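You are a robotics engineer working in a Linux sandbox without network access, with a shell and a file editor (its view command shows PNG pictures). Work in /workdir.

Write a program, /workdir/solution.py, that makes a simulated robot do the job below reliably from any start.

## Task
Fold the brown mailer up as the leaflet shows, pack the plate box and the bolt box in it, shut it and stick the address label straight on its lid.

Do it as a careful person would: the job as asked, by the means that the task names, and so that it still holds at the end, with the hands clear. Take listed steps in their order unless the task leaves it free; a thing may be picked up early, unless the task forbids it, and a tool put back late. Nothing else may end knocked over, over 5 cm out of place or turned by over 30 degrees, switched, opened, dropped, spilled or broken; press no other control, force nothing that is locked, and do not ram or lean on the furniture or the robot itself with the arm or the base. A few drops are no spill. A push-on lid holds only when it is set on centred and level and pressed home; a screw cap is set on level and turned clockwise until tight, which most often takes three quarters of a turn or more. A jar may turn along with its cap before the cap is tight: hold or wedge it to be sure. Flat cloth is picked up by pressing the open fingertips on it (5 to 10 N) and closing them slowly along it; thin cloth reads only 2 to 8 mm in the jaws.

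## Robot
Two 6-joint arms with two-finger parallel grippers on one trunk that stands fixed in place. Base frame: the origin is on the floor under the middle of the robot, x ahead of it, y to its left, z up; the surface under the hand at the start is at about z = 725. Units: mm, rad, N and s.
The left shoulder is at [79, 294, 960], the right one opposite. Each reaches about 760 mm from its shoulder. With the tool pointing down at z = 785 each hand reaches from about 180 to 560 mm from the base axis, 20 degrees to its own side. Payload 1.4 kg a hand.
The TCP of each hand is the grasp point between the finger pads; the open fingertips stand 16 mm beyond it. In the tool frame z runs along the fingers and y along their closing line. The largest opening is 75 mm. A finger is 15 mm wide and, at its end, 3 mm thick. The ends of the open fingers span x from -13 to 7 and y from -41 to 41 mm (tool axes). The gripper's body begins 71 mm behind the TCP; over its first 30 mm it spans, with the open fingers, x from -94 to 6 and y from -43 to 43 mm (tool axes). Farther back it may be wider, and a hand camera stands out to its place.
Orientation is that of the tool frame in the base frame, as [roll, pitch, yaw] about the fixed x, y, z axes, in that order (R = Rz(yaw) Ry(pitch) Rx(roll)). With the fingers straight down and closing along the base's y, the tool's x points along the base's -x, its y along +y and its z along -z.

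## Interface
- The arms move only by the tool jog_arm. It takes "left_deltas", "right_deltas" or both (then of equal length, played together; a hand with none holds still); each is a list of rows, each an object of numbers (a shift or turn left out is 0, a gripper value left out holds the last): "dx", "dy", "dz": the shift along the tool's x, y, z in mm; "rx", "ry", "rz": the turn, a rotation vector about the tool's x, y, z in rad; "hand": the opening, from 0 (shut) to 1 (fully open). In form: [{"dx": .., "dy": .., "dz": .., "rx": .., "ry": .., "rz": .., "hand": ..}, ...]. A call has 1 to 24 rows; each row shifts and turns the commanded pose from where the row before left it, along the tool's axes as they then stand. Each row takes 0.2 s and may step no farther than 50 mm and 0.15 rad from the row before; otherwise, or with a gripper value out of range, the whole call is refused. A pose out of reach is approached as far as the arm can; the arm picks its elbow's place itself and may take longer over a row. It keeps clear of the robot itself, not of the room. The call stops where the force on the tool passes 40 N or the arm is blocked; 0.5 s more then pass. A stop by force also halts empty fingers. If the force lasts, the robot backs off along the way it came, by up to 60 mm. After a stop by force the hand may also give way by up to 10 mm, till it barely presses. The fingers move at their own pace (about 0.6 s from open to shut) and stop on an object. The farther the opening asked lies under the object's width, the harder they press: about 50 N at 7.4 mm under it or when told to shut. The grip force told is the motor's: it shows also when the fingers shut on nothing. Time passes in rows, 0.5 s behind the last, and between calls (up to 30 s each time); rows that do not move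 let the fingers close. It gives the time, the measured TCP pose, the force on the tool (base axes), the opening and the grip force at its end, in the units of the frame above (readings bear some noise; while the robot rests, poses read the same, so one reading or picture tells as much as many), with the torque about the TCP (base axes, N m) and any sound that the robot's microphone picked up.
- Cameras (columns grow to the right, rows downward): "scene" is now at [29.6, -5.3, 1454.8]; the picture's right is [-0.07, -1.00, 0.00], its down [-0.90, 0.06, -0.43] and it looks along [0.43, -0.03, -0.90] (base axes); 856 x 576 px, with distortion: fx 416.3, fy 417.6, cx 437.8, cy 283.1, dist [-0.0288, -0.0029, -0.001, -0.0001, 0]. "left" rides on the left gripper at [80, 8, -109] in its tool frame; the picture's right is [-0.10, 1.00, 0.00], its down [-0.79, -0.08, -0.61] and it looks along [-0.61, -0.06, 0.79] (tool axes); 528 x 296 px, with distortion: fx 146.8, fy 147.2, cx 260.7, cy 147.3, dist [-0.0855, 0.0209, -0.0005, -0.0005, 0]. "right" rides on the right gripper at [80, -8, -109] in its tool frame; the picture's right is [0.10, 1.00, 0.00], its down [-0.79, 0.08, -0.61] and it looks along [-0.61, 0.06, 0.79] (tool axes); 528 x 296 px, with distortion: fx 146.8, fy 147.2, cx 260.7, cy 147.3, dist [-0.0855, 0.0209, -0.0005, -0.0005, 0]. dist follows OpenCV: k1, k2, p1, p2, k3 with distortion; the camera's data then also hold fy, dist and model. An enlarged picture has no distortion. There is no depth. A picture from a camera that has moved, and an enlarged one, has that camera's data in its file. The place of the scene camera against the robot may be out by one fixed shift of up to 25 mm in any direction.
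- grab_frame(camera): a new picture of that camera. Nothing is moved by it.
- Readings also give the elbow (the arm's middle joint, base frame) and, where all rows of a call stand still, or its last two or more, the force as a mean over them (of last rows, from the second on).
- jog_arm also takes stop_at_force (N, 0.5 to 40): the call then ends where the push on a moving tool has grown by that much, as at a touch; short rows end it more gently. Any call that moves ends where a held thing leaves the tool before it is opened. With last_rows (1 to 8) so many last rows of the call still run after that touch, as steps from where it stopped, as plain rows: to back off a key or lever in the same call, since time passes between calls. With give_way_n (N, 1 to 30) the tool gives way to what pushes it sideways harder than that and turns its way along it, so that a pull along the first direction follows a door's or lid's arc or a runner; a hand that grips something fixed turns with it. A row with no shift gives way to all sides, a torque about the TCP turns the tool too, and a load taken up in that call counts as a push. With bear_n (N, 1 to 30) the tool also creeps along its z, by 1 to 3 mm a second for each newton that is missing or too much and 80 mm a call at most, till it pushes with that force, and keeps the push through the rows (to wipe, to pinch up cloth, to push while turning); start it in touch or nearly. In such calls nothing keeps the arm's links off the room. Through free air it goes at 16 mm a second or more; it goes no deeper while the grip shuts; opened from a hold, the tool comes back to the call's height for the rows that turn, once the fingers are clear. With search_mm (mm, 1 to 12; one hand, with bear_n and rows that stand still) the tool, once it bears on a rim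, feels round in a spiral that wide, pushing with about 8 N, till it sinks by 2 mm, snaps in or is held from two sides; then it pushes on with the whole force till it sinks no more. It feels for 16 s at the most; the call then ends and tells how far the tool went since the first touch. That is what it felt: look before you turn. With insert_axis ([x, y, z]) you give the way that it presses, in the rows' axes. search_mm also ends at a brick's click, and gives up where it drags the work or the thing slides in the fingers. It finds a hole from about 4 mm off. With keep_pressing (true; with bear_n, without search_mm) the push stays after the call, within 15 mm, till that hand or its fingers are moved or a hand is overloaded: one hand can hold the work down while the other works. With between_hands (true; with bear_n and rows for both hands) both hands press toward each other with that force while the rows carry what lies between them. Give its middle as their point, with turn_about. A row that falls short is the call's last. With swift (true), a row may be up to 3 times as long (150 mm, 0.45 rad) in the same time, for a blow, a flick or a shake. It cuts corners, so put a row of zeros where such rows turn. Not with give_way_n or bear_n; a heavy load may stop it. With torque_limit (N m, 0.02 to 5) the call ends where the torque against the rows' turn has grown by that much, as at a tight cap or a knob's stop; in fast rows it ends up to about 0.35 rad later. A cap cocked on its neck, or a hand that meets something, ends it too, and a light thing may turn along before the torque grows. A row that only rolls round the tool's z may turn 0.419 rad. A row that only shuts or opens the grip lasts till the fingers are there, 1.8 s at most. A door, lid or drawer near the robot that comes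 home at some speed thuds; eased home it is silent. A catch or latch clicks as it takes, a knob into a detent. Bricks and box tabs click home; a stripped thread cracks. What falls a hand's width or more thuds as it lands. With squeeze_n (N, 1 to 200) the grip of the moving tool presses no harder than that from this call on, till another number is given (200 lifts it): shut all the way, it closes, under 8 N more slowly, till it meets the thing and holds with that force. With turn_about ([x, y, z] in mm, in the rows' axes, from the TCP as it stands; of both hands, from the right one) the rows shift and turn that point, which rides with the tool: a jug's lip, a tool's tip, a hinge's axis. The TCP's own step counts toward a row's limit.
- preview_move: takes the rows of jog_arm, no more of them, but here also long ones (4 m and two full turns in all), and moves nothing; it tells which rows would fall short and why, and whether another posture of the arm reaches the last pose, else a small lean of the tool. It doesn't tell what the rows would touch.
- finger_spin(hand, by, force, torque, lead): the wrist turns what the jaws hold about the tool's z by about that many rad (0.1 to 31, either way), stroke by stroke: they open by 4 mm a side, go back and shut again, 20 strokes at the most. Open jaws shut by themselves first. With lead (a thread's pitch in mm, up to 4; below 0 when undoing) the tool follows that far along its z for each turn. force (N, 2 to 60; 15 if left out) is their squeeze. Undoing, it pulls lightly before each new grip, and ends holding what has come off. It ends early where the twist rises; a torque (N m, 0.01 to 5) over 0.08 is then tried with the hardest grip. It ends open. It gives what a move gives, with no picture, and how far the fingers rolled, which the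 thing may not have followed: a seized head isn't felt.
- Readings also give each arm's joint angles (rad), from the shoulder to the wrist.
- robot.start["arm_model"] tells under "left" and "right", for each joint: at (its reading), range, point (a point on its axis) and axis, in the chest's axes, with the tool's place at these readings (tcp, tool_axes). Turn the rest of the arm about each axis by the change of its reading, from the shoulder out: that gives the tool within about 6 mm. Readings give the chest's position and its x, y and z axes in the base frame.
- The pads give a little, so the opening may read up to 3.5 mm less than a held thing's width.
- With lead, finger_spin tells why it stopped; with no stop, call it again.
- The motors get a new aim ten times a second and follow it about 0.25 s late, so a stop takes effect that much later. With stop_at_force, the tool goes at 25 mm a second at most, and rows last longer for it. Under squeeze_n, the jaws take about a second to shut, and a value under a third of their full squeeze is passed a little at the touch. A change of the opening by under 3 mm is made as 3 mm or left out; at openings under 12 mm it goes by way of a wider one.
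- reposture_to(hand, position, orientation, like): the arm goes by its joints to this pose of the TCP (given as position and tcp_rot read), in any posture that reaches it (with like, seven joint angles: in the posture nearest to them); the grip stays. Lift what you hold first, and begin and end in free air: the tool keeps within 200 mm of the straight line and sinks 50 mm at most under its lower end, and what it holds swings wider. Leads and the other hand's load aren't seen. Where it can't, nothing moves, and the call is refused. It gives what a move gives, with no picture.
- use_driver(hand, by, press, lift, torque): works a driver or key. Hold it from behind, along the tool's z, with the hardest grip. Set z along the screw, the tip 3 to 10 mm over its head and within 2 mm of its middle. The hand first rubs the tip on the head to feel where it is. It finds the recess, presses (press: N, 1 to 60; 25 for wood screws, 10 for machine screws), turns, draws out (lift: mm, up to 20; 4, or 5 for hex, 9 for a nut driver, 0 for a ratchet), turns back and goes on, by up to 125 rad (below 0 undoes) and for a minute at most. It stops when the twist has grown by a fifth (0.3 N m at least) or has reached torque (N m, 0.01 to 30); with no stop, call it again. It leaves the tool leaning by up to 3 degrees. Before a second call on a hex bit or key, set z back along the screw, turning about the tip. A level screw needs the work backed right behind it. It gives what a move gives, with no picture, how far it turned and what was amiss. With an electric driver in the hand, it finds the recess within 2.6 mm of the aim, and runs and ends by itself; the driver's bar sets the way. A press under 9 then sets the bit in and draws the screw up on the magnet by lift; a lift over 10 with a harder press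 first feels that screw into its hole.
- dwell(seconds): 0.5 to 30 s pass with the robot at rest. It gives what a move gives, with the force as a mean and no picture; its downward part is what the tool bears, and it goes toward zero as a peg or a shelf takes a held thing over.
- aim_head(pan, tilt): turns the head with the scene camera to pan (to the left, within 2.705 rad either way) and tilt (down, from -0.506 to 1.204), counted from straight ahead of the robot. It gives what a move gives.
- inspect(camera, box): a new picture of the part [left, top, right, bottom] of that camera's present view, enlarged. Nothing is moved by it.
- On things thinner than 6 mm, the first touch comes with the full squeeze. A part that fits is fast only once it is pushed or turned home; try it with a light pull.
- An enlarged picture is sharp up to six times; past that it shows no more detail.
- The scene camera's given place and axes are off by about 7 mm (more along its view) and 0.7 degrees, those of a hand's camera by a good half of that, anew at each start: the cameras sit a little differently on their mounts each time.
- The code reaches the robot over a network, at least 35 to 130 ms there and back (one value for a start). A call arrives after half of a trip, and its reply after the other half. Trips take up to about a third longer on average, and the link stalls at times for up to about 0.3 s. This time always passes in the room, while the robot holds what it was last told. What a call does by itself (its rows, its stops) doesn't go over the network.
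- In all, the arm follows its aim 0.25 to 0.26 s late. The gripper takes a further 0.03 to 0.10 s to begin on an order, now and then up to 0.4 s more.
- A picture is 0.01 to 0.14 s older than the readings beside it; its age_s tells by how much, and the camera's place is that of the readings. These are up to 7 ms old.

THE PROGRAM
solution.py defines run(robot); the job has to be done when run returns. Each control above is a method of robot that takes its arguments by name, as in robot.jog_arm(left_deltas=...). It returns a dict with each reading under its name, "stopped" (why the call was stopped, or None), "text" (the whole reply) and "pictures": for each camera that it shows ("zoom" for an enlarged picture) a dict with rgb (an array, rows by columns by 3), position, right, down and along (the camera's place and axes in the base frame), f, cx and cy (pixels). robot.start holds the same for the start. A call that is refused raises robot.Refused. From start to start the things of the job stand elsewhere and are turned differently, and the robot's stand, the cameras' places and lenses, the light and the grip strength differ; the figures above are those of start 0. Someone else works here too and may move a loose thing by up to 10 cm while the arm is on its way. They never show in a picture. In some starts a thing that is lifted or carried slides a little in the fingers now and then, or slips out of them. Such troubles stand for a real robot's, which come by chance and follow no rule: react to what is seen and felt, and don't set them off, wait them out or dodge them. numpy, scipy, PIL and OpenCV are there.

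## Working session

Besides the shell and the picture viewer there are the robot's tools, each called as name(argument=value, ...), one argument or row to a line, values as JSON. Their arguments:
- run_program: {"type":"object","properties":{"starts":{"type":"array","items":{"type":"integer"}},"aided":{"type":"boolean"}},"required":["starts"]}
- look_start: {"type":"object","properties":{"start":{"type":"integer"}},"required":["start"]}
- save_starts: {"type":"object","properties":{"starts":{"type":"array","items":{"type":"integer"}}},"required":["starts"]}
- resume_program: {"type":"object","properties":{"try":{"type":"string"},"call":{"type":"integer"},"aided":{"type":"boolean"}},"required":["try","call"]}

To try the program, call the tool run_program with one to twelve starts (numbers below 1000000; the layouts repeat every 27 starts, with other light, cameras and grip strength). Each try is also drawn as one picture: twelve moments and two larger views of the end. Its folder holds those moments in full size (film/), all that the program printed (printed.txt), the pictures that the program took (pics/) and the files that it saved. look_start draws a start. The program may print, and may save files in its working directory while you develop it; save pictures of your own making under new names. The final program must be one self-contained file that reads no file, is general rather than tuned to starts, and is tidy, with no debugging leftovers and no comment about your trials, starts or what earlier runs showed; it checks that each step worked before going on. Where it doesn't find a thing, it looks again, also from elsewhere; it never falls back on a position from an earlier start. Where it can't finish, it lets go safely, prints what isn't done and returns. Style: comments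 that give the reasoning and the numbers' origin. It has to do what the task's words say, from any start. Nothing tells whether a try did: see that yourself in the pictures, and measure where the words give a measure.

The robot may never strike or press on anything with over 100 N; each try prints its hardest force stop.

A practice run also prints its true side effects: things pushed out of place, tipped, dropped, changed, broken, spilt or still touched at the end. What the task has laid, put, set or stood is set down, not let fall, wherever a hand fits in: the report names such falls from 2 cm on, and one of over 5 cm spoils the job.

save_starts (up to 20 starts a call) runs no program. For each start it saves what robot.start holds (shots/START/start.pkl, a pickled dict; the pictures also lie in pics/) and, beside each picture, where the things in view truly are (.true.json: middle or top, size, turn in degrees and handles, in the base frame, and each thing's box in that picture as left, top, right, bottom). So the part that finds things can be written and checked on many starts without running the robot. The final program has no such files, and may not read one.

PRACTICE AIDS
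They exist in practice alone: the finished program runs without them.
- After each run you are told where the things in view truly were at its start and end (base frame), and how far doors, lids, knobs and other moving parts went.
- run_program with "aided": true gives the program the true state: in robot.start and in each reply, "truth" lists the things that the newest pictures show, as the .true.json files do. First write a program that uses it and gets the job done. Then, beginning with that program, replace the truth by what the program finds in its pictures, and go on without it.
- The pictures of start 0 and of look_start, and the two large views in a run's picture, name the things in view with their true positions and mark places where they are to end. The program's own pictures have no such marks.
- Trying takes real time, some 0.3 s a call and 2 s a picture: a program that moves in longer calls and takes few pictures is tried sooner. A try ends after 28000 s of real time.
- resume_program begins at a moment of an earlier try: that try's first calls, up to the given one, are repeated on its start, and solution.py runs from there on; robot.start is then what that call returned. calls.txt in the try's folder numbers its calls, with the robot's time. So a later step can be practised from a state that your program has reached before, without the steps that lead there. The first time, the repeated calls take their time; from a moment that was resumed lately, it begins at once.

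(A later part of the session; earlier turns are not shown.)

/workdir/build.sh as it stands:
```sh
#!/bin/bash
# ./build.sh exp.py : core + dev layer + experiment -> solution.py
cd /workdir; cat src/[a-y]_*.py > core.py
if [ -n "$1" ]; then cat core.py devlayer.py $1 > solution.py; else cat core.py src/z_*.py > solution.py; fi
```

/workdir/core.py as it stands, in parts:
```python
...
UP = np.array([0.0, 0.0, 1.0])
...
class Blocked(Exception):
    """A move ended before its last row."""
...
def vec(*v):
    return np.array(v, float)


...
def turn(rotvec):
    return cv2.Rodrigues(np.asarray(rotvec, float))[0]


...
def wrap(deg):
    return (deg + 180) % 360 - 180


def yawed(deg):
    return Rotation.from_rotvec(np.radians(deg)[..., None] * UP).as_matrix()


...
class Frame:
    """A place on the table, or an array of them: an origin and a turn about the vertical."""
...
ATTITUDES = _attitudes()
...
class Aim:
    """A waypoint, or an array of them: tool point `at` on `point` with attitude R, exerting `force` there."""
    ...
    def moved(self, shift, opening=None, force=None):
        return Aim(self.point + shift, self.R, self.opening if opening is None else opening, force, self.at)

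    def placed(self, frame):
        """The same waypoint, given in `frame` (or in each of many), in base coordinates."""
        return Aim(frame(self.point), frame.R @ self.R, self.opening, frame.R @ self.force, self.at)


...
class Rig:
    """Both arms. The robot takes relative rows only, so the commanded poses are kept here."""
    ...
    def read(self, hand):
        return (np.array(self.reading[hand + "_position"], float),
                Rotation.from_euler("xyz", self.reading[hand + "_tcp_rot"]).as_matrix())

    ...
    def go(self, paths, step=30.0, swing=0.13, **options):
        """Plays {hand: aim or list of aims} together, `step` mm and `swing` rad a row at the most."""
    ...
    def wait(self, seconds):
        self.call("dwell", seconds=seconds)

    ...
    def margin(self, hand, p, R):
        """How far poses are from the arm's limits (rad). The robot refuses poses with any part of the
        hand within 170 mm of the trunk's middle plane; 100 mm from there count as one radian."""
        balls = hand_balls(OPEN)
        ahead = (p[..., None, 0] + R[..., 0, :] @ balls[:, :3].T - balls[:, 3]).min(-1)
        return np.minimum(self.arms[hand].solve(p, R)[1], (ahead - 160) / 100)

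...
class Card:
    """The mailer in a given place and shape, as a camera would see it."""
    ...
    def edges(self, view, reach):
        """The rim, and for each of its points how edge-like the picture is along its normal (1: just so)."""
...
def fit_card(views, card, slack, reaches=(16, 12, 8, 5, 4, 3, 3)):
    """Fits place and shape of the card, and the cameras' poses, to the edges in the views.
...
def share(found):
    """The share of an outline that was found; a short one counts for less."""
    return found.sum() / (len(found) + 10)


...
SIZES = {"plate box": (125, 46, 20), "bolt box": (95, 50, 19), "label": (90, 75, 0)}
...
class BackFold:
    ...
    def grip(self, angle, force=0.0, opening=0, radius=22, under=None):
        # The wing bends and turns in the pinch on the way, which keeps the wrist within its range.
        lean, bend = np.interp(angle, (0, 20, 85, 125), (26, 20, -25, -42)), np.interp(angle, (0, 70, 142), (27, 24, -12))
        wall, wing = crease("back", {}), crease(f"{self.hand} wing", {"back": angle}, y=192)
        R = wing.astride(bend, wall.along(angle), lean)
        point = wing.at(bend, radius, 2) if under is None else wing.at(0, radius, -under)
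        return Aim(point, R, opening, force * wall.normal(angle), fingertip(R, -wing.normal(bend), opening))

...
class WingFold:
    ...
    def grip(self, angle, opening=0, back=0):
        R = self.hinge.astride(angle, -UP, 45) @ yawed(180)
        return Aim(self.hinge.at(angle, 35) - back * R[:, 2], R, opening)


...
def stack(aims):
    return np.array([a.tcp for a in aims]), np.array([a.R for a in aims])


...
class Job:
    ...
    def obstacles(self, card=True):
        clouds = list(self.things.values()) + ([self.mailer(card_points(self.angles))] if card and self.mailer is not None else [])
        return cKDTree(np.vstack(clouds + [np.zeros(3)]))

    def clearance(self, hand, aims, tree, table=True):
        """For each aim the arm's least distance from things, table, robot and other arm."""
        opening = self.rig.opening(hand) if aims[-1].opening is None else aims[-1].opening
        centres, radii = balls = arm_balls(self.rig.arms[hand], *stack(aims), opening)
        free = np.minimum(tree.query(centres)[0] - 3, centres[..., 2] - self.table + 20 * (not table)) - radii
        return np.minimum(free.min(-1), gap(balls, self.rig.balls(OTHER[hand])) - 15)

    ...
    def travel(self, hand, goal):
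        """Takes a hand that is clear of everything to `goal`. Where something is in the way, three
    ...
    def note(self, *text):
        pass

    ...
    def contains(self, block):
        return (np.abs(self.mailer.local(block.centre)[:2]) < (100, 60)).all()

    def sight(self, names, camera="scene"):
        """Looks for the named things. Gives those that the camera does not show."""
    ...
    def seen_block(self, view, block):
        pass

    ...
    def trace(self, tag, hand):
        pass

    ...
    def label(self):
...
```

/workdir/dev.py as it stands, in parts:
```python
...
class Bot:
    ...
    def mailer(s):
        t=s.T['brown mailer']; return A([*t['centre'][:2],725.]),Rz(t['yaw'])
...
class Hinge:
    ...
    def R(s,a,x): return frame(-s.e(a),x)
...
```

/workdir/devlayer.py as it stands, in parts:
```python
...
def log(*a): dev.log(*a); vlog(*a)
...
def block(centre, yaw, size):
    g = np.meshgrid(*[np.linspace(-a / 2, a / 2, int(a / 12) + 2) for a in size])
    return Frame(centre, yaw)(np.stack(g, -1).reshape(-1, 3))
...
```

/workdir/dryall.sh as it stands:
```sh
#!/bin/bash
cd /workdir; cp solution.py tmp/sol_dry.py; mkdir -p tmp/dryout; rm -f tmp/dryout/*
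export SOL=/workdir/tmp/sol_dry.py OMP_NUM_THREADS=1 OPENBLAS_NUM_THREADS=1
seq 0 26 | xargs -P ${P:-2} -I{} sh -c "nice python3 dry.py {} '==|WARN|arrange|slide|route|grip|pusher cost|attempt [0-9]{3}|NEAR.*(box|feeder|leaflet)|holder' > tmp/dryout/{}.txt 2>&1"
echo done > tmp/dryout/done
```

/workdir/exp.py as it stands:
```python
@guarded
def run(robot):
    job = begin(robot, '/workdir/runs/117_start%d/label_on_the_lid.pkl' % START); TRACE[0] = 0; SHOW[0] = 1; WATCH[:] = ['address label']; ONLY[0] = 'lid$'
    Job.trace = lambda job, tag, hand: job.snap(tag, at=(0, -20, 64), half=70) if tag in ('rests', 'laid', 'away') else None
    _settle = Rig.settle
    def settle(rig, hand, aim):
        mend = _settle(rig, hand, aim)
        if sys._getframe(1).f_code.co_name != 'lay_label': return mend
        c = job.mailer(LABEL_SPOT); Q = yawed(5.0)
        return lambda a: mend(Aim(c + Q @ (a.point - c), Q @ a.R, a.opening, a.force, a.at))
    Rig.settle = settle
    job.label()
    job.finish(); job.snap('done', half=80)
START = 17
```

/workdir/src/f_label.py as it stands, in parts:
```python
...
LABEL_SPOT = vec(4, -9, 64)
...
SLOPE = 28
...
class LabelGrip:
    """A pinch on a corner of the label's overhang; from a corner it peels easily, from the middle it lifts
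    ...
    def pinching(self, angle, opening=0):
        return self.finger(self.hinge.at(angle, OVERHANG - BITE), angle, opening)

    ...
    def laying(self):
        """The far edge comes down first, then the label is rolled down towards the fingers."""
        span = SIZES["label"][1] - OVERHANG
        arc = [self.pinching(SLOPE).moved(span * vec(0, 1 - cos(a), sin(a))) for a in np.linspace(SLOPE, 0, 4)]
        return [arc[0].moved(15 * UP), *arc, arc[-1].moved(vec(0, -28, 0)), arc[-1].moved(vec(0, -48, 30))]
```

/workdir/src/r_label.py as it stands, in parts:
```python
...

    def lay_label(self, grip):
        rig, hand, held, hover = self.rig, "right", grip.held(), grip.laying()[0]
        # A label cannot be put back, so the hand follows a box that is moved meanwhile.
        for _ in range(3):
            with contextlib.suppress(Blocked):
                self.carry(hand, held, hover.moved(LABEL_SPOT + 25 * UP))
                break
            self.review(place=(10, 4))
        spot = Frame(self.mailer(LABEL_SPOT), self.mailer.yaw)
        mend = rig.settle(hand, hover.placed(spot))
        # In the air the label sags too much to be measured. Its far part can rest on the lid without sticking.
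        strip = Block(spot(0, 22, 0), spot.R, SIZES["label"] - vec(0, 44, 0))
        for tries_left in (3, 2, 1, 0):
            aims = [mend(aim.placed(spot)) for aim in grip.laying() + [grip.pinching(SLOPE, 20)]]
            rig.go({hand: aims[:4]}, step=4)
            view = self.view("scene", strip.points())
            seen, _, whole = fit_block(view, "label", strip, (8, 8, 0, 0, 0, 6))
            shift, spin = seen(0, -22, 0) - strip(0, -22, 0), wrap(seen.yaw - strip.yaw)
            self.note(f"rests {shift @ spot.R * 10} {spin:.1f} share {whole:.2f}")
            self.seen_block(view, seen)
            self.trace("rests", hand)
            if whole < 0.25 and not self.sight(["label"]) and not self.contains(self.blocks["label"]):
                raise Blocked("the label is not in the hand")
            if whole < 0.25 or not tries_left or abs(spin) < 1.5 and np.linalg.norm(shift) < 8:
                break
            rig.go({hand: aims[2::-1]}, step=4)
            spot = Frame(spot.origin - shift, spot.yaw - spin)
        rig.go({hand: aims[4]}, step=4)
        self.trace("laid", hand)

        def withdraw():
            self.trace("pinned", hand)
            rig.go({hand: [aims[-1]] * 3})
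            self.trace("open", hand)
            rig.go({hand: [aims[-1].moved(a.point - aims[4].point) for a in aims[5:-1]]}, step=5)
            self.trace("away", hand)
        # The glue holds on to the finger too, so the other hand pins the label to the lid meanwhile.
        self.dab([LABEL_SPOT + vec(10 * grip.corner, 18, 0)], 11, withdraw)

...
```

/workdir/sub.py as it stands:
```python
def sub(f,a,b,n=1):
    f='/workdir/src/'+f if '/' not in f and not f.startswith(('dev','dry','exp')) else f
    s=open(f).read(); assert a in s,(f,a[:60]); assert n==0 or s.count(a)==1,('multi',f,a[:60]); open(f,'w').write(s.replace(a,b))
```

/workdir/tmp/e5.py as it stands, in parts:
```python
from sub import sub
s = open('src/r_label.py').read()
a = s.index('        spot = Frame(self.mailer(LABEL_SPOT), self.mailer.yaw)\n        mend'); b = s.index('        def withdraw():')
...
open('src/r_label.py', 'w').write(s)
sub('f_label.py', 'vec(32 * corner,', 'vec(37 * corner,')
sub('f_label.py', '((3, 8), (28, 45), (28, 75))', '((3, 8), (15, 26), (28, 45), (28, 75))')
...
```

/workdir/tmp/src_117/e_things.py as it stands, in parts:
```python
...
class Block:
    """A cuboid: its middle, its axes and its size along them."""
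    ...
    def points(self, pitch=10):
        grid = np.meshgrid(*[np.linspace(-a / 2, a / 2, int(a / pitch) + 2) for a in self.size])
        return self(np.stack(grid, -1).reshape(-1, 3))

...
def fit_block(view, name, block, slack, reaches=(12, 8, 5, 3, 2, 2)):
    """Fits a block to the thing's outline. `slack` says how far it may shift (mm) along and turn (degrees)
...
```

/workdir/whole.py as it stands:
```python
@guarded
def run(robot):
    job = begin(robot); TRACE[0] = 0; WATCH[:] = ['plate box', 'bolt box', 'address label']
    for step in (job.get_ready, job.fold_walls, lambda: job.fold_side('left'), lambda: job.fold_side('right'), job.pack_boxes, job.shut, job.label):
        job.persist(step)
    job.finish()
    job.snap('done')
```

```bash
cd /workdir && grep -v -E "settle|travel|dab:|let_go" runs/122_start17/verbose.txt | sed -E 's/\| \[4[0-9.]+, [0-9.]+, 726.0\]//' | cut -c1-130 | head -70
```

```text
== 1456s label on the lid
 label grips 14:1/15/180 14:1/15/0 14:-1/0/0 14:1/0/0 13:1/30/0 13:1/0/180
 arranged [428 26] -73 worth [22 1 -94 -28 21 21 -64 -24 14 -3 19]
 grip 1 15 180
 reset right
 hover [-11 -39 -2] 0.0 share 0.98 0.95
1473s take_label:2352 r e[-2 0 1] F[-2 -2 -0] w75/0 
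1476s take_label:2354 r e[-1 -3 1] F[-0 -1 2] w0/51 
1477s take_label:2357 r e[-4 -5 -6] F[-2 0 -2] w0/51 
 peel lag [2 -4 -7]
1479s take_label:2357 r e[-12 -11 -14] F[-1 -1 -1] w0/51 
 peel lag [ 3 -14 -15]
1480s take_label:2357 r e[-4 -0 -3] F[-1 -1 -1] w0/50 
 peel lag [-1 -1 -4]
1483s take_label:2357 r e[-2 -0 -4] F[-1 -1 -0] w0/51 
 peel lag [0 0 -5]
 approach 0.82
1494s lay_label:2400 r e[-0 1 2] F[-0 0 -0] w0/51 
 rests [-79 -51 -0] -2.6 share 0.37
SNAP 2 1494s rests: lid=91  yaw -73 tilt 0 | addre [-4 0 73] 2.0 t7
1497s lay_label:2411 r e[-0 1 -0] F[-0 1 -2] w0/51 
1500s lay_label:2400 r e[-1 1 2] F[0 0 0] w0/50 
 rests [-5 0 0] -0.9 share 0.42
SNAP 4 1500s rests: lid=91  yaw -73 tilt 0 | addre [3 6 74] 4.0 t7
1502s lay_label:2413 r e[-0 -0 3] F[1 -2 2] w0/50 
SNAP 5 1502s laid: lid=91  yaw -73 tilt 0 | addre [3 4 69] 4.0 t2
 dab room 59 [ 1 -2 -10]
 approach 0.87
1513s withdraw:2418 r e[-1 -2 -1] F[0 -0 -0] w20/0 
1516s withdraw:2420 r e[0 -0 0] F[0 1 -1] w20/0 
SNAP 6 1516s away: lid=91  yaw -73 tilt 0 | addre [3 4 63] 4.0 t2
 look share 0.79 moved [0 0] 0.1
 true/seen Lfe=90/91 Linner=107/92! Louter=90/90 Ltop=72/88! Lwing=89/85 lid=91/92 Rfe=90/91 Rinner=92/92 Router=90/90 Rtop=87/88 
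 sight label scene [434 23 789] -68.5 local [3 4 64] 4.2
== 1529s label pressed on
 dab room 59 [ 1 -2 -10]
 approach 0.85
 look share 0.79 moved [-0 -0] -0.0
 true/seen Linner=107/92! Ltop=72/88! | err [6 -2] 0.3
SNAP 8 1591s done: lid=91  yaw -73 tilt 0 | addre [3 4 63] 4.0 t2
END real 249s cpu 10s sim 1591s calls 78
```

View /workdir/runs/122_start17/strip0.jpg

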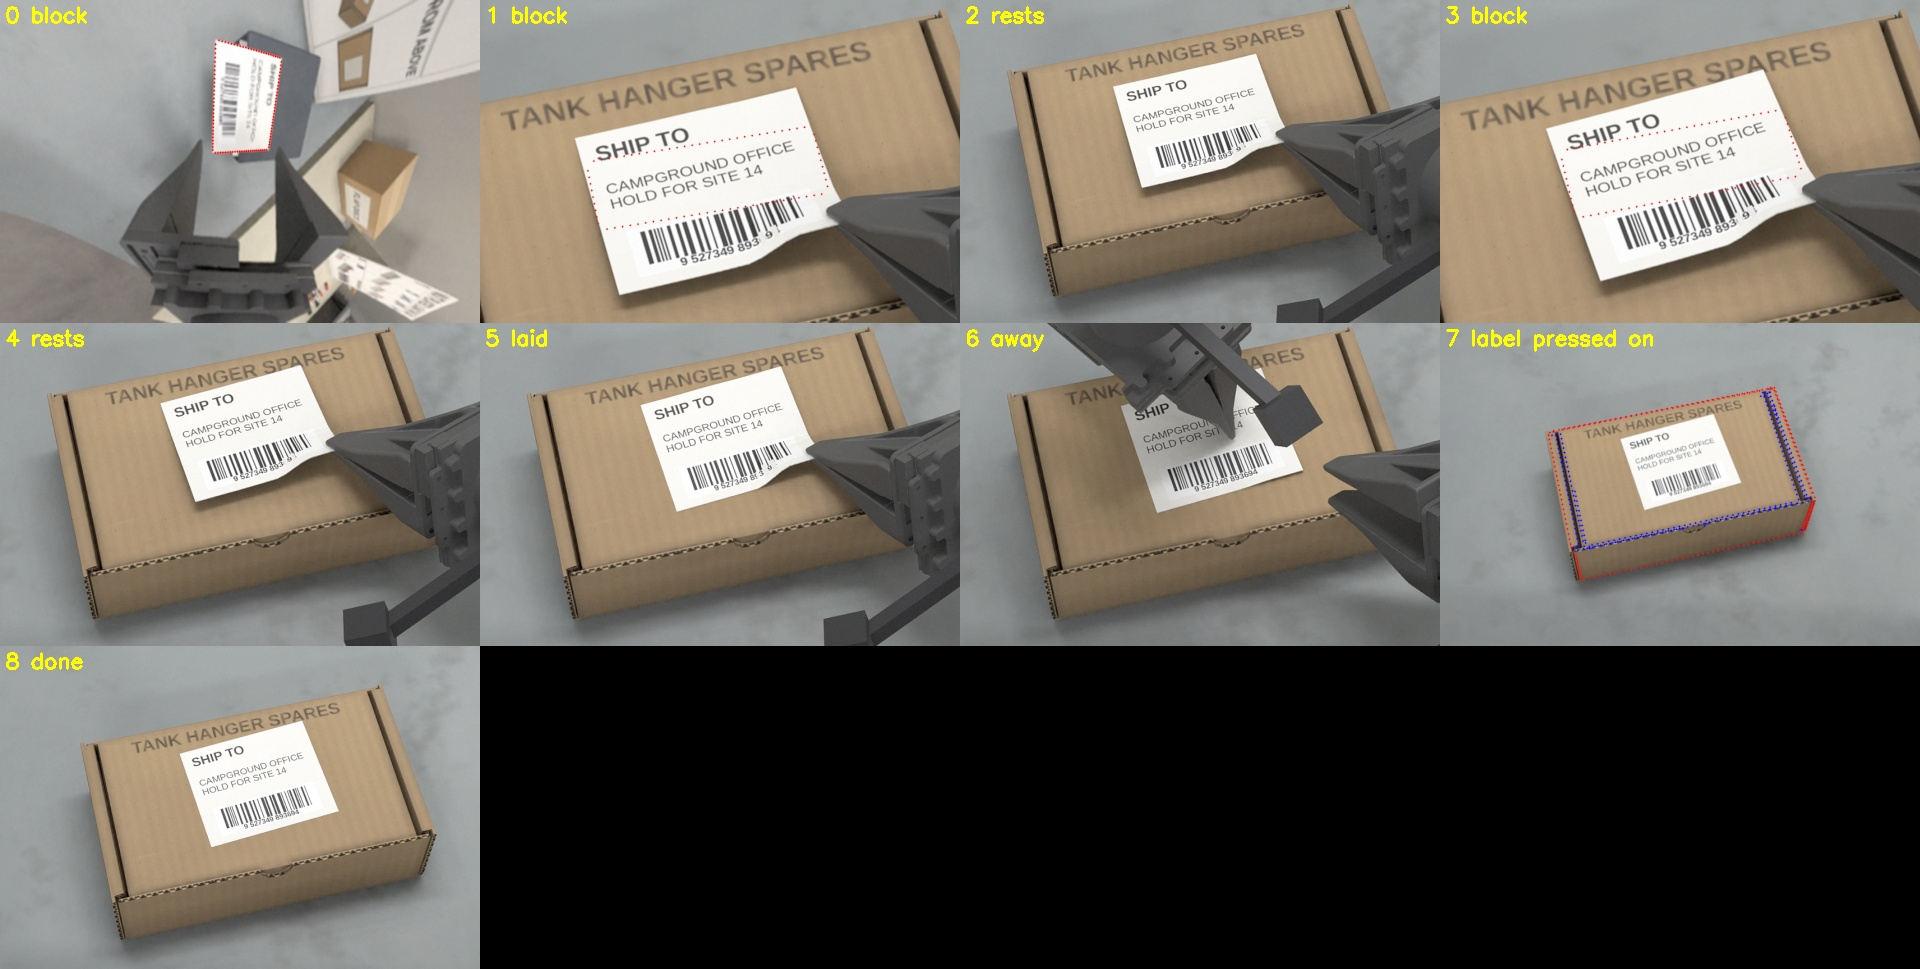

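```bash
cd /workdir && sed -n '/^def tint/,/^def fit_block/p' src/e_things.py; sed -n '/^def locate_thing/,/^def /p' src/e_things.py; grep -n "tint(" src/*.py | cut -c1-120
```

```text
def tint(view, name):
    """A picture in which the named thing is about 1 higher than table and card."""
    r, g, b = np.moveaxis(view.rgb, -1, 0)
    if name == "label":
        return np.log(view.rgb.min(-1) + 20) / 0.5
    return (2 * g - r - b if name == "plate box" else b - r) / (r + g + b + 30) / 0.17


def fit_block(view, name, block, slack, reaches=(12, 8, 5, 3, 2, 2)):
def locate_thing(view, name, floor, size=None):
    """Searches the view for the named thing, lying level on the height `floor`. Gives None if it does not show."""
    size = vec(*(size or SIZES[name]))
    chart = Map(view, floor + size[2] * 0.6, 2.5)
    image = view.sample(tint(view, name), view.project(chart.points))
    if not chart.seen.any():
        return None
    level = np.median(image[chart.seen]) + (0.6 if name == "label" else 0.3)
    mask = cv2.morphologyEx(((image > level) & chart.seen).astype(np.uint8), cv2.MORPH_CLOSE, np.ones((3, 3)))
    best = 0.45, None
    for outline in cv2.findContours(mask, cv2.RETR_EXTERNAL, cv2.CHAIN_APPROX_NONE)[0]:
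        (column, row), sides, angle = cv2.minAreaRect(outline)
        if not 0.3 < np.prod(sides) * chart.cell ** 2 / np.prod(size[:2]) < 2.5:
            continue
        centre = vec(*(Map.LOW + chart.cell * vec(row, column)), floor + size[2] / 2)
        for spin in (0, 90, -12, 12):
            guess = Block(centre, yawed(spin - angle + 90 * (sides[0] > sides[1])), size)
            block, matched, whole = fit_block(view, name, guess, (20, 20, 0, 0, 0, 20), (20, 14, 8, 5, 3, 2, 2))
            if name == "label":
                block = upright_label(view, block)
            if block is not None and matched > 0.7 and whole > best[0]:
                best = whole, block
    return best[1]


def upright_label(view, block):
src/e_things.py:46:def tint(view, name):
src/e_things.py:59:    image, prior, moved = tint(view, name), np.r_[slack, 0.7] + 1e-4, np.zeros(7)
src/e_things.py:84:    image = view.sample(tint(view, name), view.project(chart.points))
```

```bash
cd /workdir && cat > tmp/e6.py <<'EOF'
from sub import sub
sub('e_things.py', '''        return np.log(view.rgb.min(-1) + 20) / 0.5
''', '''        return np.log(view.rgb.min(-1) + 20) / 0.5
    if name == "label on card":
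        # By hue, its print makes no edges.
        return -view.warm / 0.17
''')
sub('r_label.py', '''            rig.go({hand: aims[:4]}, step=4)
            view = self.view("scene", strip.points())
            seen, _, whole = fit_block(view, "label", strip, (8, 8, 0, 0, 0, 6))
''', '''            rig.go({hand: aims[:5]}, step=4)
            view = self.view("scene", Block(strip.centre, strip.R, strip.size + vec(30, 50, 0)).points())
            seen, _, whole = fit_block(view, "label on card", strip, (15, 15, 0, 0, 0, 8), (24, 20, 12, 8, 5, 3, 2, 2))
''')
sub('r_label.py', '''aims[2::-1]}, step=4)
            spot = Frame(spot.origin - shift, spot.yaw - spin)
        rig.go({hand: aims[4]}, step=4)
        self.trace("laid", hand)
''', '''aims[3::-1]}, step=4)
            self.trace("lifted", hand)
            spot = Frame(spot.origin - shift, spot.yaw - spin)
''')
sub('r_label.py', "Its far part can rest on the lid without sticking.", "It rests on the lid without sticking till it is pressed.")
sub('exp.py', "('rests', 'laid', 'away')", "('rests', 'lifted')")
sub('exp.py', "Q = yawed(5.0)", "Q = yawed(-7.0)")
EOF
PYTHONPATH=. python3 tmp/e6.py; ./build.sh exp.py; python3 dry.py 17 'BLOCK|CRASH|Error' 2>&1 | tail -6
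```

```text
dry ok 43 calls 113 s; cpu 4.4
```

resume_program(
  try="117_start17",
  call=681,
  aided=true,
)

```text
start 17: the program ran to its end; ended at 1583 s after 69 calls; force stops 0; side effects: none; picture: runs/123_start17/film.png
truly, at the start (base frame, mm): brown mailer middle [379.0, 53.0, 726.0], turned -71.0 degrees; plate box middle [469.0, 461.0, 735.0], turned -67.0 degrees; brown mailer inside top [382.0, 54.0, 728.0], turned -71.0 degrees; bolt box middle [589.0, 329.0, 734.0], turned -70.0 degrees; address label middle [538.0, -384.0, 800.0], turned -126.0 degrees; brown mailer front wall middle [291.0, 23.0, 726.0], turned to 0.0 degrees (shut 90.0, open 0.0); brown mailer right front ear middle [335.0, -102.0, 726.0], turned to -0.0 degrees (shut 90.0, open 0.0); brown mailer right outer wall middle [424.0, -80.0, 726.0], turned to 0.0 degrees (shut 90.0, open 0.0); brown mailer right wall top middle [435.0, -113.0, 726.0], turned to 0.0 degrees (shut 90.0, open 0.0); brown mailer left front ear middle [249.0, 148.0, 726.0], turned to -0.0 degrees (shut 90.0, open 0.0); brown mailer right inner wall middle [446.0, -145.0, 726.0], turned to 0.0 degrees (shut 90.0, open 0.0); brown mailer back wall middle [467.0, 83.0, 726.0], turned to -0.0 degrees (shut 90.0, open 0.0); brown mailer left outer wall middle [333.0, 185.0, 726.0], turned to 0.0 degrees (shut 90.0, open 0.0); brown mailer right back ear middle [508.0, -43.0, 726.0], turned to 0.0 degrees (shut 90.0, open 0.0); brown mailer left wall top middle [322.0, 218.0, 726.0], turned to 0.0 degrees (shut 90.0, open 0.0); brown mailer left back ear middle [422.0, 208.0, 726.0], turned to 0.0 degrees (shut 90.0, open 0.0)
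truly, at the end (base frame, mm): brown mailer middle [421.0, 23.0, 726.0], turned -66.0 degrees; address label middle [414.0, 22.0, 789.0], turned -73.0 degrees; brown mailer left wall top middle [378.0, 119.0, 791.0], turned to 71.6 degrees (shut 90.0, open 0.0); label feeder middle [574.0, -411.0, 762.0], turned -126.0 degrees; brown mailer left outer wall middle [376.0, 122.0, 758.0], turned to 89.8 degrees (shut 90.0, open 0.0); brown mailer left inner wall middle [379.0, 116.0, 761.0], turned to 107.4 degrees (shut 90.0, open 0.0); brown mailer left lid wing middle [381.0, 112.0, 764.0], turned to 89.1 degrees (shut 90.0, open 0.0); brown mailer left front ear middle [346.0, 105.0, 757.0], turned to 89.6 degrees (shut 90.0, open 0.0); brown mailer right front ear middle [433.0, -86.0, 757.0], turned to 89.5 degrees (shut 90.0, open 0.0); brown mailer right wall top middle [464.0, -72.0, 790.0], turned to 87.0 degrees (shut 90.0, open 0.0); brown mailer right outer wall middle [466.0, -75.0, 758.0], turned to 89.6 degrees (shut 90.0, open 0.0); brown mailer right lid wing middle [462.0, -65.0, 764.0], turned to 89.1 degrees (shut 90.0, open 0.0); brown mailer right inner wall middle [463.0, -69.0, 759.0], turned to 92.3 degrees (shut 90.0, open 0.0); brown mailer lid middle [421.0, 24.0, 787.0], turned to 91.1 degrees (shut 90.0, open 0.0)
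truly, parts that move: brown mailer front wall turns from 90 (shut) to 0 (open) degrees: 0 at the start, 0 to 89.4 on the way, 89.3 at the end; brown mailer right front ear turns from 90 (shut) to 0 (open) degrees: -0 at the start, -0 to 89.5 on the way, 89.5 at the end; brown mailer right outer wall turns from 90 (shut) to 0 (open) degrees: 0 at the start, 0 to 89.6 on the way, 89.6 at the end; brown mailer right wall top turns from 90 (shut) to 0 (open) degrees: 0 at the start, 0 to 87 on the way, 87 at the end; brown mailer left front ear turns from 90 (shut) to 0 (open) degrees: -0 at the start, -0 to 89.6 on the way, 89.6 at the end; brown mailer right inner wall turns from 90 (shut) to 0 (open) degrees: 0 at the start, 0 to 92.3 on the way, 92.3 at the end; brown mailer back wall turns from 90 (shut) to 0 (open) degrees: -0 at the start, -0 to 91.1 on the way, 91.1 at the end; brown mailer left outer wall turns from 90 (shut) to 0 (open) degrees: 0 at the start, 0 to 89.8 on the way, 89.8 at the end
```

```bash
cd /workdir && grep -v -E "settle|travel|dab:|let_go|take_label|true/seen" runs/123_start17/verbose.txt | cut -c1-140 | sed -n '5,50p'
```

```text
 reset right
 hover [-10 -41 -2] 0.0 share 0.98 0.95
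 peel lag [2 -3 -9]
 peel lag [-1 -6 -7]
 peel lag [0 -0 -2]
 peel lag [1 -1 -6]
 approach 0.81
1493s lay_label:2403 r e[0 -1 2] F[1 -3 3] w0/56 
 rests [-56 26 0] -7.3 share 0.58
SNAP 2 1493s rests: lid=91 | [423.0, 27.0, 726.0] yaw -73 tilt 0 | addre [-2 -7 68] -7.0 t2
1496s lay_label:2414 r e[ 2 -4 -10] F[-0 1 -2] w0/56 | lid=74 tuck=101
SNAP 3 1496s lifted: lid=74 | [421.0, 26.0, 726.0] yaw -73 tilt 0 | addre [-1 -4 86] -7.0 t16
1500s lay_label:2403 r e[-0 2 10] F[1 -1 2] w0/56 | lid=86 tuck=93 M[421 24 726]-65
 rests [-9 36 0] 0.4 share 0.58
SNAP 5 1500s rests: lid=86 | [421.0, 24.0, 726.0] yaw -65 tilt 0 | addre [-1 -5 75] -8.0 t4
 dab room 59 [ 1 -2 -10]
 approach 0.36
 search 0.81 [424 23 725] -65
 BLOCKED the label is not on the lid: the mailer has been moved
1508s recover:2451 l e[-1 -2 -5] F[0 0 -1] w14/0 
1511s recover:2451 r e[-1 1 1] F[0 0 -1] w14/0 | lid=88 tuck=92
 look share 0.80 moved [2 2] -0.2
 sight label scene [421 21 789] -72.8 local [-1 -6 64] -7.2
== 1520s label pressed on
 dab room 59 [ 1 -2 -10]
 approach 0.84
 look share 0.82 moved [-1 -1] -0.0
CRASH GiveUp('the label does not lie straight') run:2821 label:2597
SNAP 7 1582s crash: lid=91 | [421.0, 23.0, 726.0] yaw -66 tilt 0 | addre [-2 -7 63] -7.0 t2
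END real 225s cpu 9s sim 1582s calls 69
```

```bash
cd /workdir && cat > tmp/e7.py <<'EOF'
from sub import sub
s = open('src/r_label.py').read()
a = s.index('        spot = Frame(self.mailer(LABEL_SPOT), self.mailer.yaw)\n        mend'); b = s.index('        def withdraw():')
s = s[:a] + '''        spot = Frame(self.mailer(LABEL_SPOT), self.mailer.yaw)
        mend = rig.settle(hand, hover.placed(spot))
        # The label sticks at the first touch, so it is set straight in the air, by its far part. It sags
        # there, which would look like a turn from anywhere but straight above.
        strip = Block(spot(0, 22, 35), spot.R, SIZES["label"] - vec(0, 44, 0))
        self.overlook(strip(0, 15, 0))
        for _ in range(4):
            rig.wait(0.5)
            view = self.view("left")
            found = fit_card([view], Card(self.mailer, self.angles), {"camera": (4, 1)}, (10, 8, 5, 4, 3))[1]
            seen, _, whole = fit_block(view, "label on card", strip, (15, 15, 12, 15, 5, 8), (24, 20, 12, 8, 5, 3, 2, 2))
            shift, spin = (seen(0, -22, 0) - strip(0, -22, 0)) * (1 - UP), wrap(seen.yaw - strip.yaw)
            self.note(f"rests {shift @ spot.R * 10} {spin:.1f} z {seen.centre[2] - spot.origin[2]:.0f} share {whole:.2f} card {share(found):.2f}")
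            self.seen_block(view, seen)
            self.trace("rests", hand)
            if whole < 0.25 and not self.sight(["label"]) and not self.contains(self.blocks["label"]):
                raise Blocked("the label is not in the hand")
            if whole < 0.25 or abs(spin) < 1 and np.linalg.norm(shift) < 5:
                break
            spot = Frame(spot.origin - shift, spot.yaw - spin)
            rig.go({hand: mend(hover.placed(spot))}, step=8)
        aims = [mend(aim.placed(spot)) for aim in grip.laying() + [grip.pinching(SLOPE, 20)]]
        rig.go({hand: aims[1:5]}, step=4)
        self.trace("laid", hand)

''' + s[b:]
s = s.replace('''    def lay_label(self, grip):''', '''    def overlook(self, point):
        """Puts the left hand's camera straight above the point, so tilted that it sees it just past the fingers."""
        rig = self.rig
        aims = [Aim(point + 190 * UP, R, 0, at=rig.mounts["left"]) for R in ATTITUDES if 0.15 < R[2, 0] < 0.25 and abs(R[2, 1]) < 0.2]
        room = np.minimum(self.clearance("left", aims, self.obstacles()), 100 * rig.margin("left", *stack(aims)))
        self.note(f"overlook {len(aims)} room {room.max():.0f}")
        self.travel("left", aims[room.argmax()])

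    def lay_label(self, grip):''')
s = s.replace('hover.moved(LABEL_SPOT + 25 * UP)', 'hover.moved(LABEL_SPOT + 15 * UP)')
open('src/r_label.py', 'w').write(s)
sub('f_label.py', 'arc[0].moved(15 * UP)', 'arc[0].moved(25 * UP)')
sub('exp.py', "('rests', 'lifted')", "('rests', 'laid')")
sub('exp.py', "    job.label()\n", "    job.label_grips = lambda: [LabelGrip(1, 0, 0)]\n    job.label()\n")
EOF
PYTHONPATH=. python3 tmp/e7.py; sed -n 1,31p dry.py | cut -c1-220; ./build.sh exp.py; python3 dry.py 17 'BLOCK|CRASH|Error|overlook|WARN|rests' 2>&1 | tail -8
```

```text
import sys,glob,runpy,os,time
sys.path.insert(0,'/workdir')
from dev import *
class Fake:
    class Refused(Exception): pass
    def __init__(s,n):
        s.start=pickle.load(open(f'/workdir/shots/{n}/start.pkl','rb'))
        T={t['name']:t for f in glob.glob(f'/workdir/shots/{n}/pics/*.true.json') for t in json.load(open(f))['things']}
        s.start['truth']=list(T.values()); s.r=dict(s.start); s.r.pop('truth')
        s.c={h:pose(s.r,h) for h in('left','right')}; s.n=0; s.r['text']=''; s.rows=0
    def set(s,c,w):
        s.c=dict(c)
        for h in w: s.r[h+'_gripper_width']=w[h]
    def jog_arm(s,**kw):
        s.n+=1
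        for h in s.c:
            for i,w in enumerate(kw.get(h+'_deltas',[])):
                p,R=s.c[h]; d=A([w.get(a,0) for a in('dx','dy','dz')]); v=A([w.get(a,0) for a in('rx','ry','rz')])
                assert np.linalg.norm(d)<=50 and np.linalg.norm(v)<=.15
                s.c[h]=p+R@d,R@rot(v); s.r['time_s']+=.2
                if 'hand' in w: s.r[h+'_gripper_width']=75*w['hand']
            p=s.c[h][0].copy(); s.r[h+'_position']=list(p); s.r[h+'_tcp_rot']=list(Ro.from_matrix(s.c[h][1]).as_euler('xyz'))
        s.r['time_s']+=.6
        s.sq=kw.get('squeeze_n',getattr(s,'sq',0))
        if s.sq==20: s.r['left_gripper_width']=47
        return dict(s.r)
    def grab_frame(s,camera): return dict(pictures=s.start['pictures'])
    def inspect(s,camera,box): return dict(s.r,pictures={'zoom':s.start['pictures'][camera]})
    def dwell(s,seconds): s.r['time_s']+=seconds; return dict(s.r)
    def reposture_to(s,**k): return dict(s.r)
    def aim_head(s,**k): return dict(s.r)
dry ok 55 calls 146 s; cpu 6.4
WARN travel:1509 left margin 0.10 cmd 0.08 gap 103
WARN travel:1509 right margin 0.10 cmd 0.04 gap 418
   overlook 35 room 21
   rests [0. 0. 0.] 0.0 z 35 share 1.00 card 0.03
WARN travel:1509 left margin 0.10 cmd 0.08 gap 89
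WARN travel:1509 right margin 0.10 cmd 0.04 gap 290
WARN travel:1509 left margin 0.10 cmd 0.08 gap 318
```

resume_program(
  try="117_start17",
  call=681,
  aided=true,
)

```text
start 17: the program ran to its end; ended at 1636 s after 102 calls; force stops 0; side effects: none; picture: runs/124_start17/film.png
truly, at the start (base frame, mm): brown mailer middle [379.0, 53.0, 726.0], turned -71.0 degrees; plate box middle [469.0, 461.0, 735.0], turned -67.0 degrees; brown mailer inside top [382.0, 54.0, 728.0], turned -71.0 degrees; bolt box middle [589.0, 329.0, 734.0], turned -70.0 degrees; address label middle [538.0, -384.0, 800.0], turned -126.0 degrees; brown mailer front wall middle [291.0, 23.0, 726.0], turned to 0.0 degrees (shut 90.0, open 0.0); brown mailer right front ear middle [335.0, -102.0, 726.0], turned to -0.0 degrees (shut 90.0, open 0.0); brown mailer right outer wall middle [424.0, -80.0, 726.0], turned to 0.0 degrees (shut 90.0, open 0.0); brown mailer right wall top middle [435.0, -113.0, 726.0], turned to 0.0 degrees (shut 90.0, open 0.0); brown mailer left front ear middle [249.0, 148.0, 726.0], turned to -0.0 degrees (shut 90.0, open 0.0); brown mailer right inner wall middle [446.0, -145.0, 726.0], turned to 0.0 degrees (shut 90.0, open 0.0); brown mailer back wall middle [467.0, 83.0, 726.0], turned to -0.0 degrees (shut 90.0, open 0.0); brown mailer left outer wall middle [333.0, 185.0, 726.0], turned to 0.0 degrees (shut 90.0, open 0.0); brown mailer right back ear middle [508.0, -43.0, 726.0], turned to 0.0 degrees (shut 90.0, open 0.0); brown mailer left wall top middle [322.0, 218.0, 726.0], turned to 0.0 degrees (shut 90.0, open 0.0); brown mailer left back ear middle [422.0, 208.0, 726.0], turned to 0.0 degrees (shut 90.0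, open 0.0)
truly, at the end (base frame, mm): brown mailer middle [478.0, 26.0, 726.0], turned -68.0 degrees; address label middle [479.0, 21.0, 789.0], turned -71.0 degrees; label feeder middle [574.0, -411.0, 762.0], turned -126.0 degrees; brown mailer left wall top middle [439.0, 123.0, 791.0], turned to 71.6 degrees (shut 90.0, open 0.0); brown mailer left outer wall middle [437.0, 126.0, 758.0], turned to 89.8 degrees (shut 90.0, open 0.0); brown mailer left front ear middle [407.0, 110.0, 757.0], turned to 89.6 degrees (shut 90.0, open 0.0); brown mailer left inner wall middle [440.0, 120.0, 761.0], turned to 107.4 degrees (shut 90.0, open 0.0); brown mailer left lid wing middle [442.0, 116.0, 764.0], turned to 89.1 degrees (shut 90.0, open 0.0); brown mailer right front ear middle [486.0, -84.0, 757.0], turned to 89.5 degrees (shut 90.0, open 0.0); brown mailer right wall top middle [518.0, -71.0, 790.0], turned to 87.0 degrees (shut 90.0, open 0.0); brown mailer right outer wall middle [519.0, -74.0, 758.0], turned to 89.6 degrees (shut 90.0, open 0.0); brown mailer right lid wing middle [515.0, -64.0, 764.0], turned to 89.1 degrees (shut 90.0, open 0.0); brown mailer right inner wall middle [517.0, -68.0, 759.0], turned to 92.3 degrees (shut 90.0, open 0.0)
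truly, parts that move: brown mailer front wall turns from 90 (shut) to 0 (open) degrees: 0 at the start, 0 to 89.4 on the way, 89.2 at the end; brown mailer right front ear turns from 90 (shut) to 0 (open) degrees: -0 at the start, -0 to 89.5 on the way, 89.5 at the end; brown mailer right outer wall turns from 90 (shut) to 0 (open) degrees: 0 at the start, 0 to 89.6 on the way, 89.6 at the end; brown mailer right wall top turns from 90 (shut) to 0 (open) degrees: 0 at the start, 0 to 87 on the way, 87 at the end; brown mailer left front ear turns from 90 (shut) to 0 (open) degrees: -0 at the start, -0 to 89.6 on the way, 89.6 at the end; brown mailer right inner wall turns from 90 (shut) to 0 (open) degrees: 0 at the start, 0 to 92.3 on the way, 92.3 at the end; brown mailer back wall turns from 90 (shut) to 0 (open) degrees: -0 at the start, -0 to 91.2 on the way, 91.2 at the end; brown mailer left outer wall turns from 90 (shut) to 0 (open) degrees: 0 at the start, 0 to 89.8 on the way, 89.8 at the end
```

```bash
cd /workdir && grep -v -E "settle|travel|dab:|let_go|take_label|true/seen" runs/124_start17/verbose.txt | sed -E 's/\| \[4[0-9.]+, [0-9.]+, 726.0\]//' | cut -c1-140 | sed -n '5,50p'
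```

```text
 approach 0.87
 reset right
 approach 0.79
1474s draw:1738 l e[-0 -0 0] F[1 -1 12] w0/44 
1474s draw:1738 l e[-0 0 -0] F[1 1 14] w0/44 
1477s draw:1738 r e[-2 -1 3] F[0 -2 11] w0/41 
1478s draw:1738 r e[1 -1 -1] F[0 -2 14] w0/40 
1480s draw:1750 l e[-6 -14 -0] F[-3 -9 14] w0/44 r e[-4 -17 2] F[-2 -5 16] w0/40 
1481s draw:1750 l e[5 19 -0] F[-4 -5 13] w0/43 r e[10 24 3] F[-0 -4 11] w0/40 
1484s draw:1750 l e[3 3 -0] F[2 6 15] w0/43 r e[5 10 1] F[3 4 11] w0/40 
 slid miss [-4 2 0] bias [-1 0 0] miss [-11 2 -0] bias [-3 1 0]
1487s draw:1758 l e[-3 -2 -6] F[-0 -1 -2] w0/44 r e[0 -1 -4] F[0 0 -1] w0/40 
 look share 0.83 moved [8 17] 4.0
 arranged [483 25] -67 worth [26]
 grip 1 0 0
 hover [-13 -32 3] 0.1 share 0.90 0.84
 peel lag [-2 -5 1]
 peel lag [-3 -14 -9]
 peel lag [-2 -1 -2]
 peel lag [-1 -0 -7]
 approach 0.89
 overlook 35 room 22
 rests [62 44 0] 1.8 z 25 share 0.55 card 0.86
SNAP 2 1526s rests: lid=91  yaw -67 tilt 0 | addre [8 1 93] 1.0 t38
1527s lay_label:2425 r e[1 -1 1] F[1 -1 0] w0/56 
 rests [11 -5 0] -7.2 z 23 share 0.51 card 0.86
SNAP 4 1528s rests: lid=91  yaw -67 tilt 0 | addre [4 -4 93] -7.0 t38
1529s lay_label:2425 r e[-1 -2 -4] F[-1 0 -1] w0/56 
 rests [-45 27 0] -2.1 z 20 share 0.58 card 0.85
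SNAP 6 1530s rests: lid=91  yaw -67 tilt 0 | addre [-3 -2 88] -2.0 t35
1532s lay_label:2425 r e[-0 -1 -1] F[-1 1 -2] w0/56 
 rests [-8 -12 0] 1.7 z 23 share 0.56 card 0.89
SNAP 8 1533s rests: lid=91  yaw -67 tilt 0 | addre [1 -5 90] 2.0 t37
1534s lay_label:2425 r e[1 -2 -1] F[-0 -0 -0] w0/57 
1538s lay_label:2427 r e[1 1 7] F[1 -2 2] w0/56 
SNAP 9 1538s laid: lid=91  yaw -68 tilt 0 | addre [5 -2 68] -3.0 t2
 dab room 52 [2 -4 -9]
 approach 0.94
1550s withdraw:2432 r e[3 -1 -1] F[0 -2 1] w20/0 
1553s withdraw:2434 r e[0 1 -1] F[-0 -0 -1] w20/0 
 look share 0.83 moved [-0 0] -0.3
 sight label scene [485 19 789] -71.3 local [6 -1 64] -3.6
== 1566s label pressed on
 dab room 55 [2 -4 -9]
 approach 0.95
 look share 0.84 moved [-1 -1] 0.0
```

```bash
cd /workdir && cat > tmp/e8.py <<'EOF'
from sub import sub
sub('r_label.py', '''    def overlook(self, point):
        """Puts the left hand's camera straight above the point, so tilted that it sees it just past the fingers."""
        rig = self.rig
        aims = [Aim(point + 190 * UP, R, 0, at=rig.mounts["left"]) for R in ATTITUDES if 0.15 < R[2, 0] < 0.25 and abs(R[2, 1]) < 0.2]
''', '''    def overlook(self, block):
        """Puts the left hand's camera over the block's face, so tilted that it sees that just past the fingers."""
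        rig, slants = self.rig, block.R[:, 2] @ ATTITUDES
        aims = [Aim(block(x, 15, 190), R, 0, at=rig.mounts["left"]) for x in (0, -25)
                for R in ATTITUDES[(np.abs(slants[:, :2] - (0.2, 0)) < (0.06, 0.2)).all(1) & (slants[:, 2] < 0)]]
''')
sub('r_label.py', '''        # there, which would look like a turn from anywhere but straight above.
        strip = Block(spot(0, 22, 35), spot.R, SIZES["label"] - vec(0, 44, 0))
        self.overlook(strip(0, 15, 0))
''', '''        # there, which looks like a turn unless it is seen along the way that it will unbend.
        strip = Block(spot(0, 22, 30), spot.R @ turn(vec(-np.radians(SLOPE) / 2, 0, 0)), SIZES["label"] - vec(0, 44, 0))
        self.overlook(strip)
''')
sub('r_label.py', '''(seen(0, -22, 0) - strip(0, -22, 0)) * (1 - UP), wrap(seen.yaw - strip.yaw)''', '''(seen(0, -22, 0) - strip(0, -22, 0)) * (1 - UP), np.degrees(seen.R[:, 0] @ strip.R[:, 1])''')
sub('r_label.py', '''abs(spin) < 1 and np.linalg.norm(shift) < 5:''', '''abs(spin) < 1.2 and np.linalg.norm(shift) < 8:''')
sub('r_label.py', '''            rig.go({hand: mend(hover.placed(spot))}, step=8)
''', '''            mend = rig.settle(hand, hover.placed(spot))
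''')
sub('exp.py', "    Rig.settle = settle\n", "")
EOF
PYTHONPATH=. python3 tmp/e8.py; ./build.sh exp.py; python3 dry.py 17 'BLOCK|CRASH|Error|overlook|rests' 2>&1 | tail -8
```

```text
dry ok 55 calls 148 s; cpu 7.6
   overlook 52 room 17
   rests [0. 0. 0.] 0.0 z 30 share 1.00 card 0.03
```

```bash
cd /workdir && ./build.sh whole.py && cat drysum.py | head -20; sed -i 's/^seq 0 26/printf "%s\\n" ${STARTS:-$(seq 0 26)}/' dryall.sh && time STARTS="3 4 14 26 13 6" ./dryall.sh; python3 drysum.py 2>&1 | cut -c1-200 | head -40
```

```text
import re,sys,collections
for n in (map(int,sys.argv[1:]) if sys.argv[1:] else range(27)):
    L=open(f'tmp/dryout/{n}.txt').read().split('\n'); out=[]; step=''; ns=0; seen=set()
    def add(t):
        if (step,t[:4]) not in seen: seen.add((step,t[:4])); out.append(f'{step}:{t}')
    for l in L:
        if l.startswith('=='): step=''.join(w[0] for w in l.split()[2:5])
        if 'Error' in l or 'GiveUp(' in l and 'raise' not in l: out.append(l[:80])
        m=re.search(r'arranged .* worth \[(.*)\]',l)
        if m:
            w=max(map(float,m[1].split()))
            if w<13: add(f'worth{w:.0f}')
        if re.match(r' +slide',l): ns+=1
        m=re.search(r'route cost \d+ space (-?\d+)',l)
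        if m and int(m[1])<12: add(f'route{m[1]}')
        m=re.search(r'pusher cost (\w+)',l)
        if m and float(m[1])>400: add(f'push{m[1]}')
        m=re.search(r'holder \w+ free (-?\d+) apart (-?\d+)',l)
        if m and (int(m[1])<-2 or int(m[2])<9): add(f'hold{m[1]}/{m[2]}')
        m=re.search(r'grip \w+ box .*\[(.*)\]',l)
Still running in the background as job /tmp/bash_jobs.1000/8b8af556e890 (pid 5302).
```

```bash
cd /workdir && cat /tmp/bash_jobs.1000/8b8af556e890/stderr; python3 drysum.py 3 4 14 26 13 6 | cut -c1-300; tail -qn1 tmp/dryout/*.txt | cut -c1-100; grep -E "==|arrange|slide|route" tmp/dryout/3.txt | cut -c1-130 | head -30
```

```text
real	9m44.835s
user	16m41.661s
sys	0m14.880s
3 sl7 lsc:route-49 bws:route7 bws:worth12 bbp:grip-3,27,45 N:draw/bolt 1
4 sl7 :Wtravel lsc:route7 lsc:Wdraw bws:route4 bws:worth-14 bws:Wtrack rwf:route9 rwf:Wtravel rwf:worth11
14 sl5 N:hold/plate3 N:let_go/plate3
26 sl6 :Wtravel bws:hold41/2
13 sl13 bws:route3 bws:worth-39 bws:hold-4/164 bbp:grip-29,20,40 N:draw/bolt 1
6 sl7 lsc:route7
NEAR pick left bolt box -1 2180
NEAR pick left bolt box -1 2180
NEAR pick left bolt box -1 2180
NEAR pick left bolt box -1 2180
NEAR pick left bolt box 1 2180
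NEAR pick left bolt box -1 2180
== 6s left side come off the
   arrange from [317. -15.] 141 worth [-151. -151. -151. -151.] to [325.   0.] -111 worth 26
   route cost 105 space -49
   slide 7 of 13 left 25 [ 86. -40.] [  0.   0. -10.] right 16 [-75. 221.] [  0.   0. -10.]
   arranged [381. -22.] 195 worth [-254. -320.   22. -320.]
== 90s right side come off th
   arrange from [381. -22.] 195 worth [-202. -261. -214. -249.] to [375. -20.] -87 worth 26
   route cost 64 space 19
   slide 7 of 10 left 25 [-86. -40.] [  0.   0. -10.] right 25 [ 75. 221.] [  0.   0. -10.]
   arrange from [332. -21.] 247 worth [-281. -132. -320. -203.] to [375. -20.] -87 worth 26
   route cost 20 space 18
   slide 5 of 5 left 25 [-86. -40.] [  0.   0. -10.] right 20 [ 75. 221.] [ 5.  0. -9.]
   arranged [375. -20.] 273 worth [  26. -307.  -91. -320.]
== 206s front wall stand
   arrange from [375. -20.] 273 worth [-16.   4.] to [390. -13.] -87 worth 21
   route cost 4 space 18
   slide 3 of 3 left 25 [-86. -40.] [  0.   0. -10.] right 20 [ 75. 221.] [ 5.  0. -9.]
   arranged [390. -13.] 273 worth [14. 21.]
   arrange from [390. -13.] 273 worth [-91. -51.] to [445. -33.] -74 worth 21
   route cost 89 space 15
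   slide 5 of 5 left 20 [-75. 147.] [ 5.  0. -9.] right 25 [149. -41.] [  0.   0. -10.]
   arranged [445. -33.] 286 worth [ 0. 21.]
== 397s back wall stand
   arrange from [445. -33.] 286 worth [ -68.  -36. -259.] to [355. -67.] -77 worth 26
   route cost 79 space 16
   slide 6 of 6 left 20 [-75. 147.] [ 5.  0. -9.] right 20 [149. -41.] [  0.   0. -10.]
   arranged [355. -67.] 283 worth [25. 26. 17.]
   arrange from [355. -67.] 283 worth [-103.] to [390.  20.] -95 worth 12
   route cost 20 space 7
   slide 6 of 6 left 22 [-75. 147.] [  3.   0. -10.] right 21 [149. -41.] [  0.   0. -10.]
```

```bash
cd /workdir && grep -E "==|arrange|route" tmp/dryout/13.txt | cut -c1-130 | sed -n '/back wall/,/left back ear/p' | head -30;  grep -E "==|arrange|route" tmp/dryout/4.txt | cut -c1-130 | sed -n '/back wall/,/left back ear/p' | head -20; grep -E "bolt|fetch|shove" tmp/dryout/13.txt | grep -v NEAR | head
```

```text
== 272s back wall stand
   arranged [395. 213.] -79 worth [20. 20. 20.]
   arrange from [395. 213.] -79 worth [-144.] to [365. 100.] -93 worth -39
   route cost 47 space 3
   arranged [365. 100.] -93 worth [-39.]
== 390s back wall stand RETRY
   arrange from [365. 100.] -93 worth [5. 5. 5.] to [325. 140.] -93 worth 26
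   route cost 26 space 3
   arranged [325. 140.] -93 worth [26. 26. 26.]
   arrange from [325. 140.] -93 worth [-207.] to [365. 100.] -93 worth -39
   route cost 26 space 3
   arranged [365. 100.] -93 worth [-39.]
== 537s back wall stand RETRY
   arrange from [365. 100.] -93 worth [5. 5. 5.] to [325. 140.] -93 worth 26
   route cost 26 space 3
   arranged [325. 140.] -93 worth [26. 26. 26.]
   arrange from [325. 140.] -93 worth [-207.] to [365. 100.] -93 worth -39
   route cost 26 space 3
   arranged [365. 100.] -93 worth [-39.]
== 684s back wall stand RETRY
   arrange from [365. 100.] -93 worth [-274.  -87. -320.] to [330.  53.] -66 worth 10
   route cost 80 space 3
   arranged [330.  53.] -66 worth [  10.   10. -130.]
   arrange from [330.  53.] -66 worth [-204.] to [395. 300.] -95 worth 21
   route cost 92 space 5
   arrange from [332. 162.] -81 worth [-46.] to [395. 300.] -95 worth 21
   route cost 38 space 37
   arrange from [364. 250.] -92 worth [0.] to [395. 300.] -95 worth 21
   route cost 25 space 36
   arranged [395. 300.] -95 worth [21.]
== 445s back wall stand
   arranged [385. 187.] 291 worth [20. 21. 20.]
   arrange from [385. 187.] 291 worth [-133.] to [445. 100.] -66 worth -14
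   route cost 34 space 4
   arranged [445. 100.] 294 worth [-14.]
   arranged [445. 100.] 294 worth [23.]
== 658s left back ear folded i
== 1551s bolt box packed
   grip bolt box (0, 180, -20, 0) [-29.  20.  40.]
   grip bolt box (-10, 0, 20, 180) [25. 20. 47.]
```

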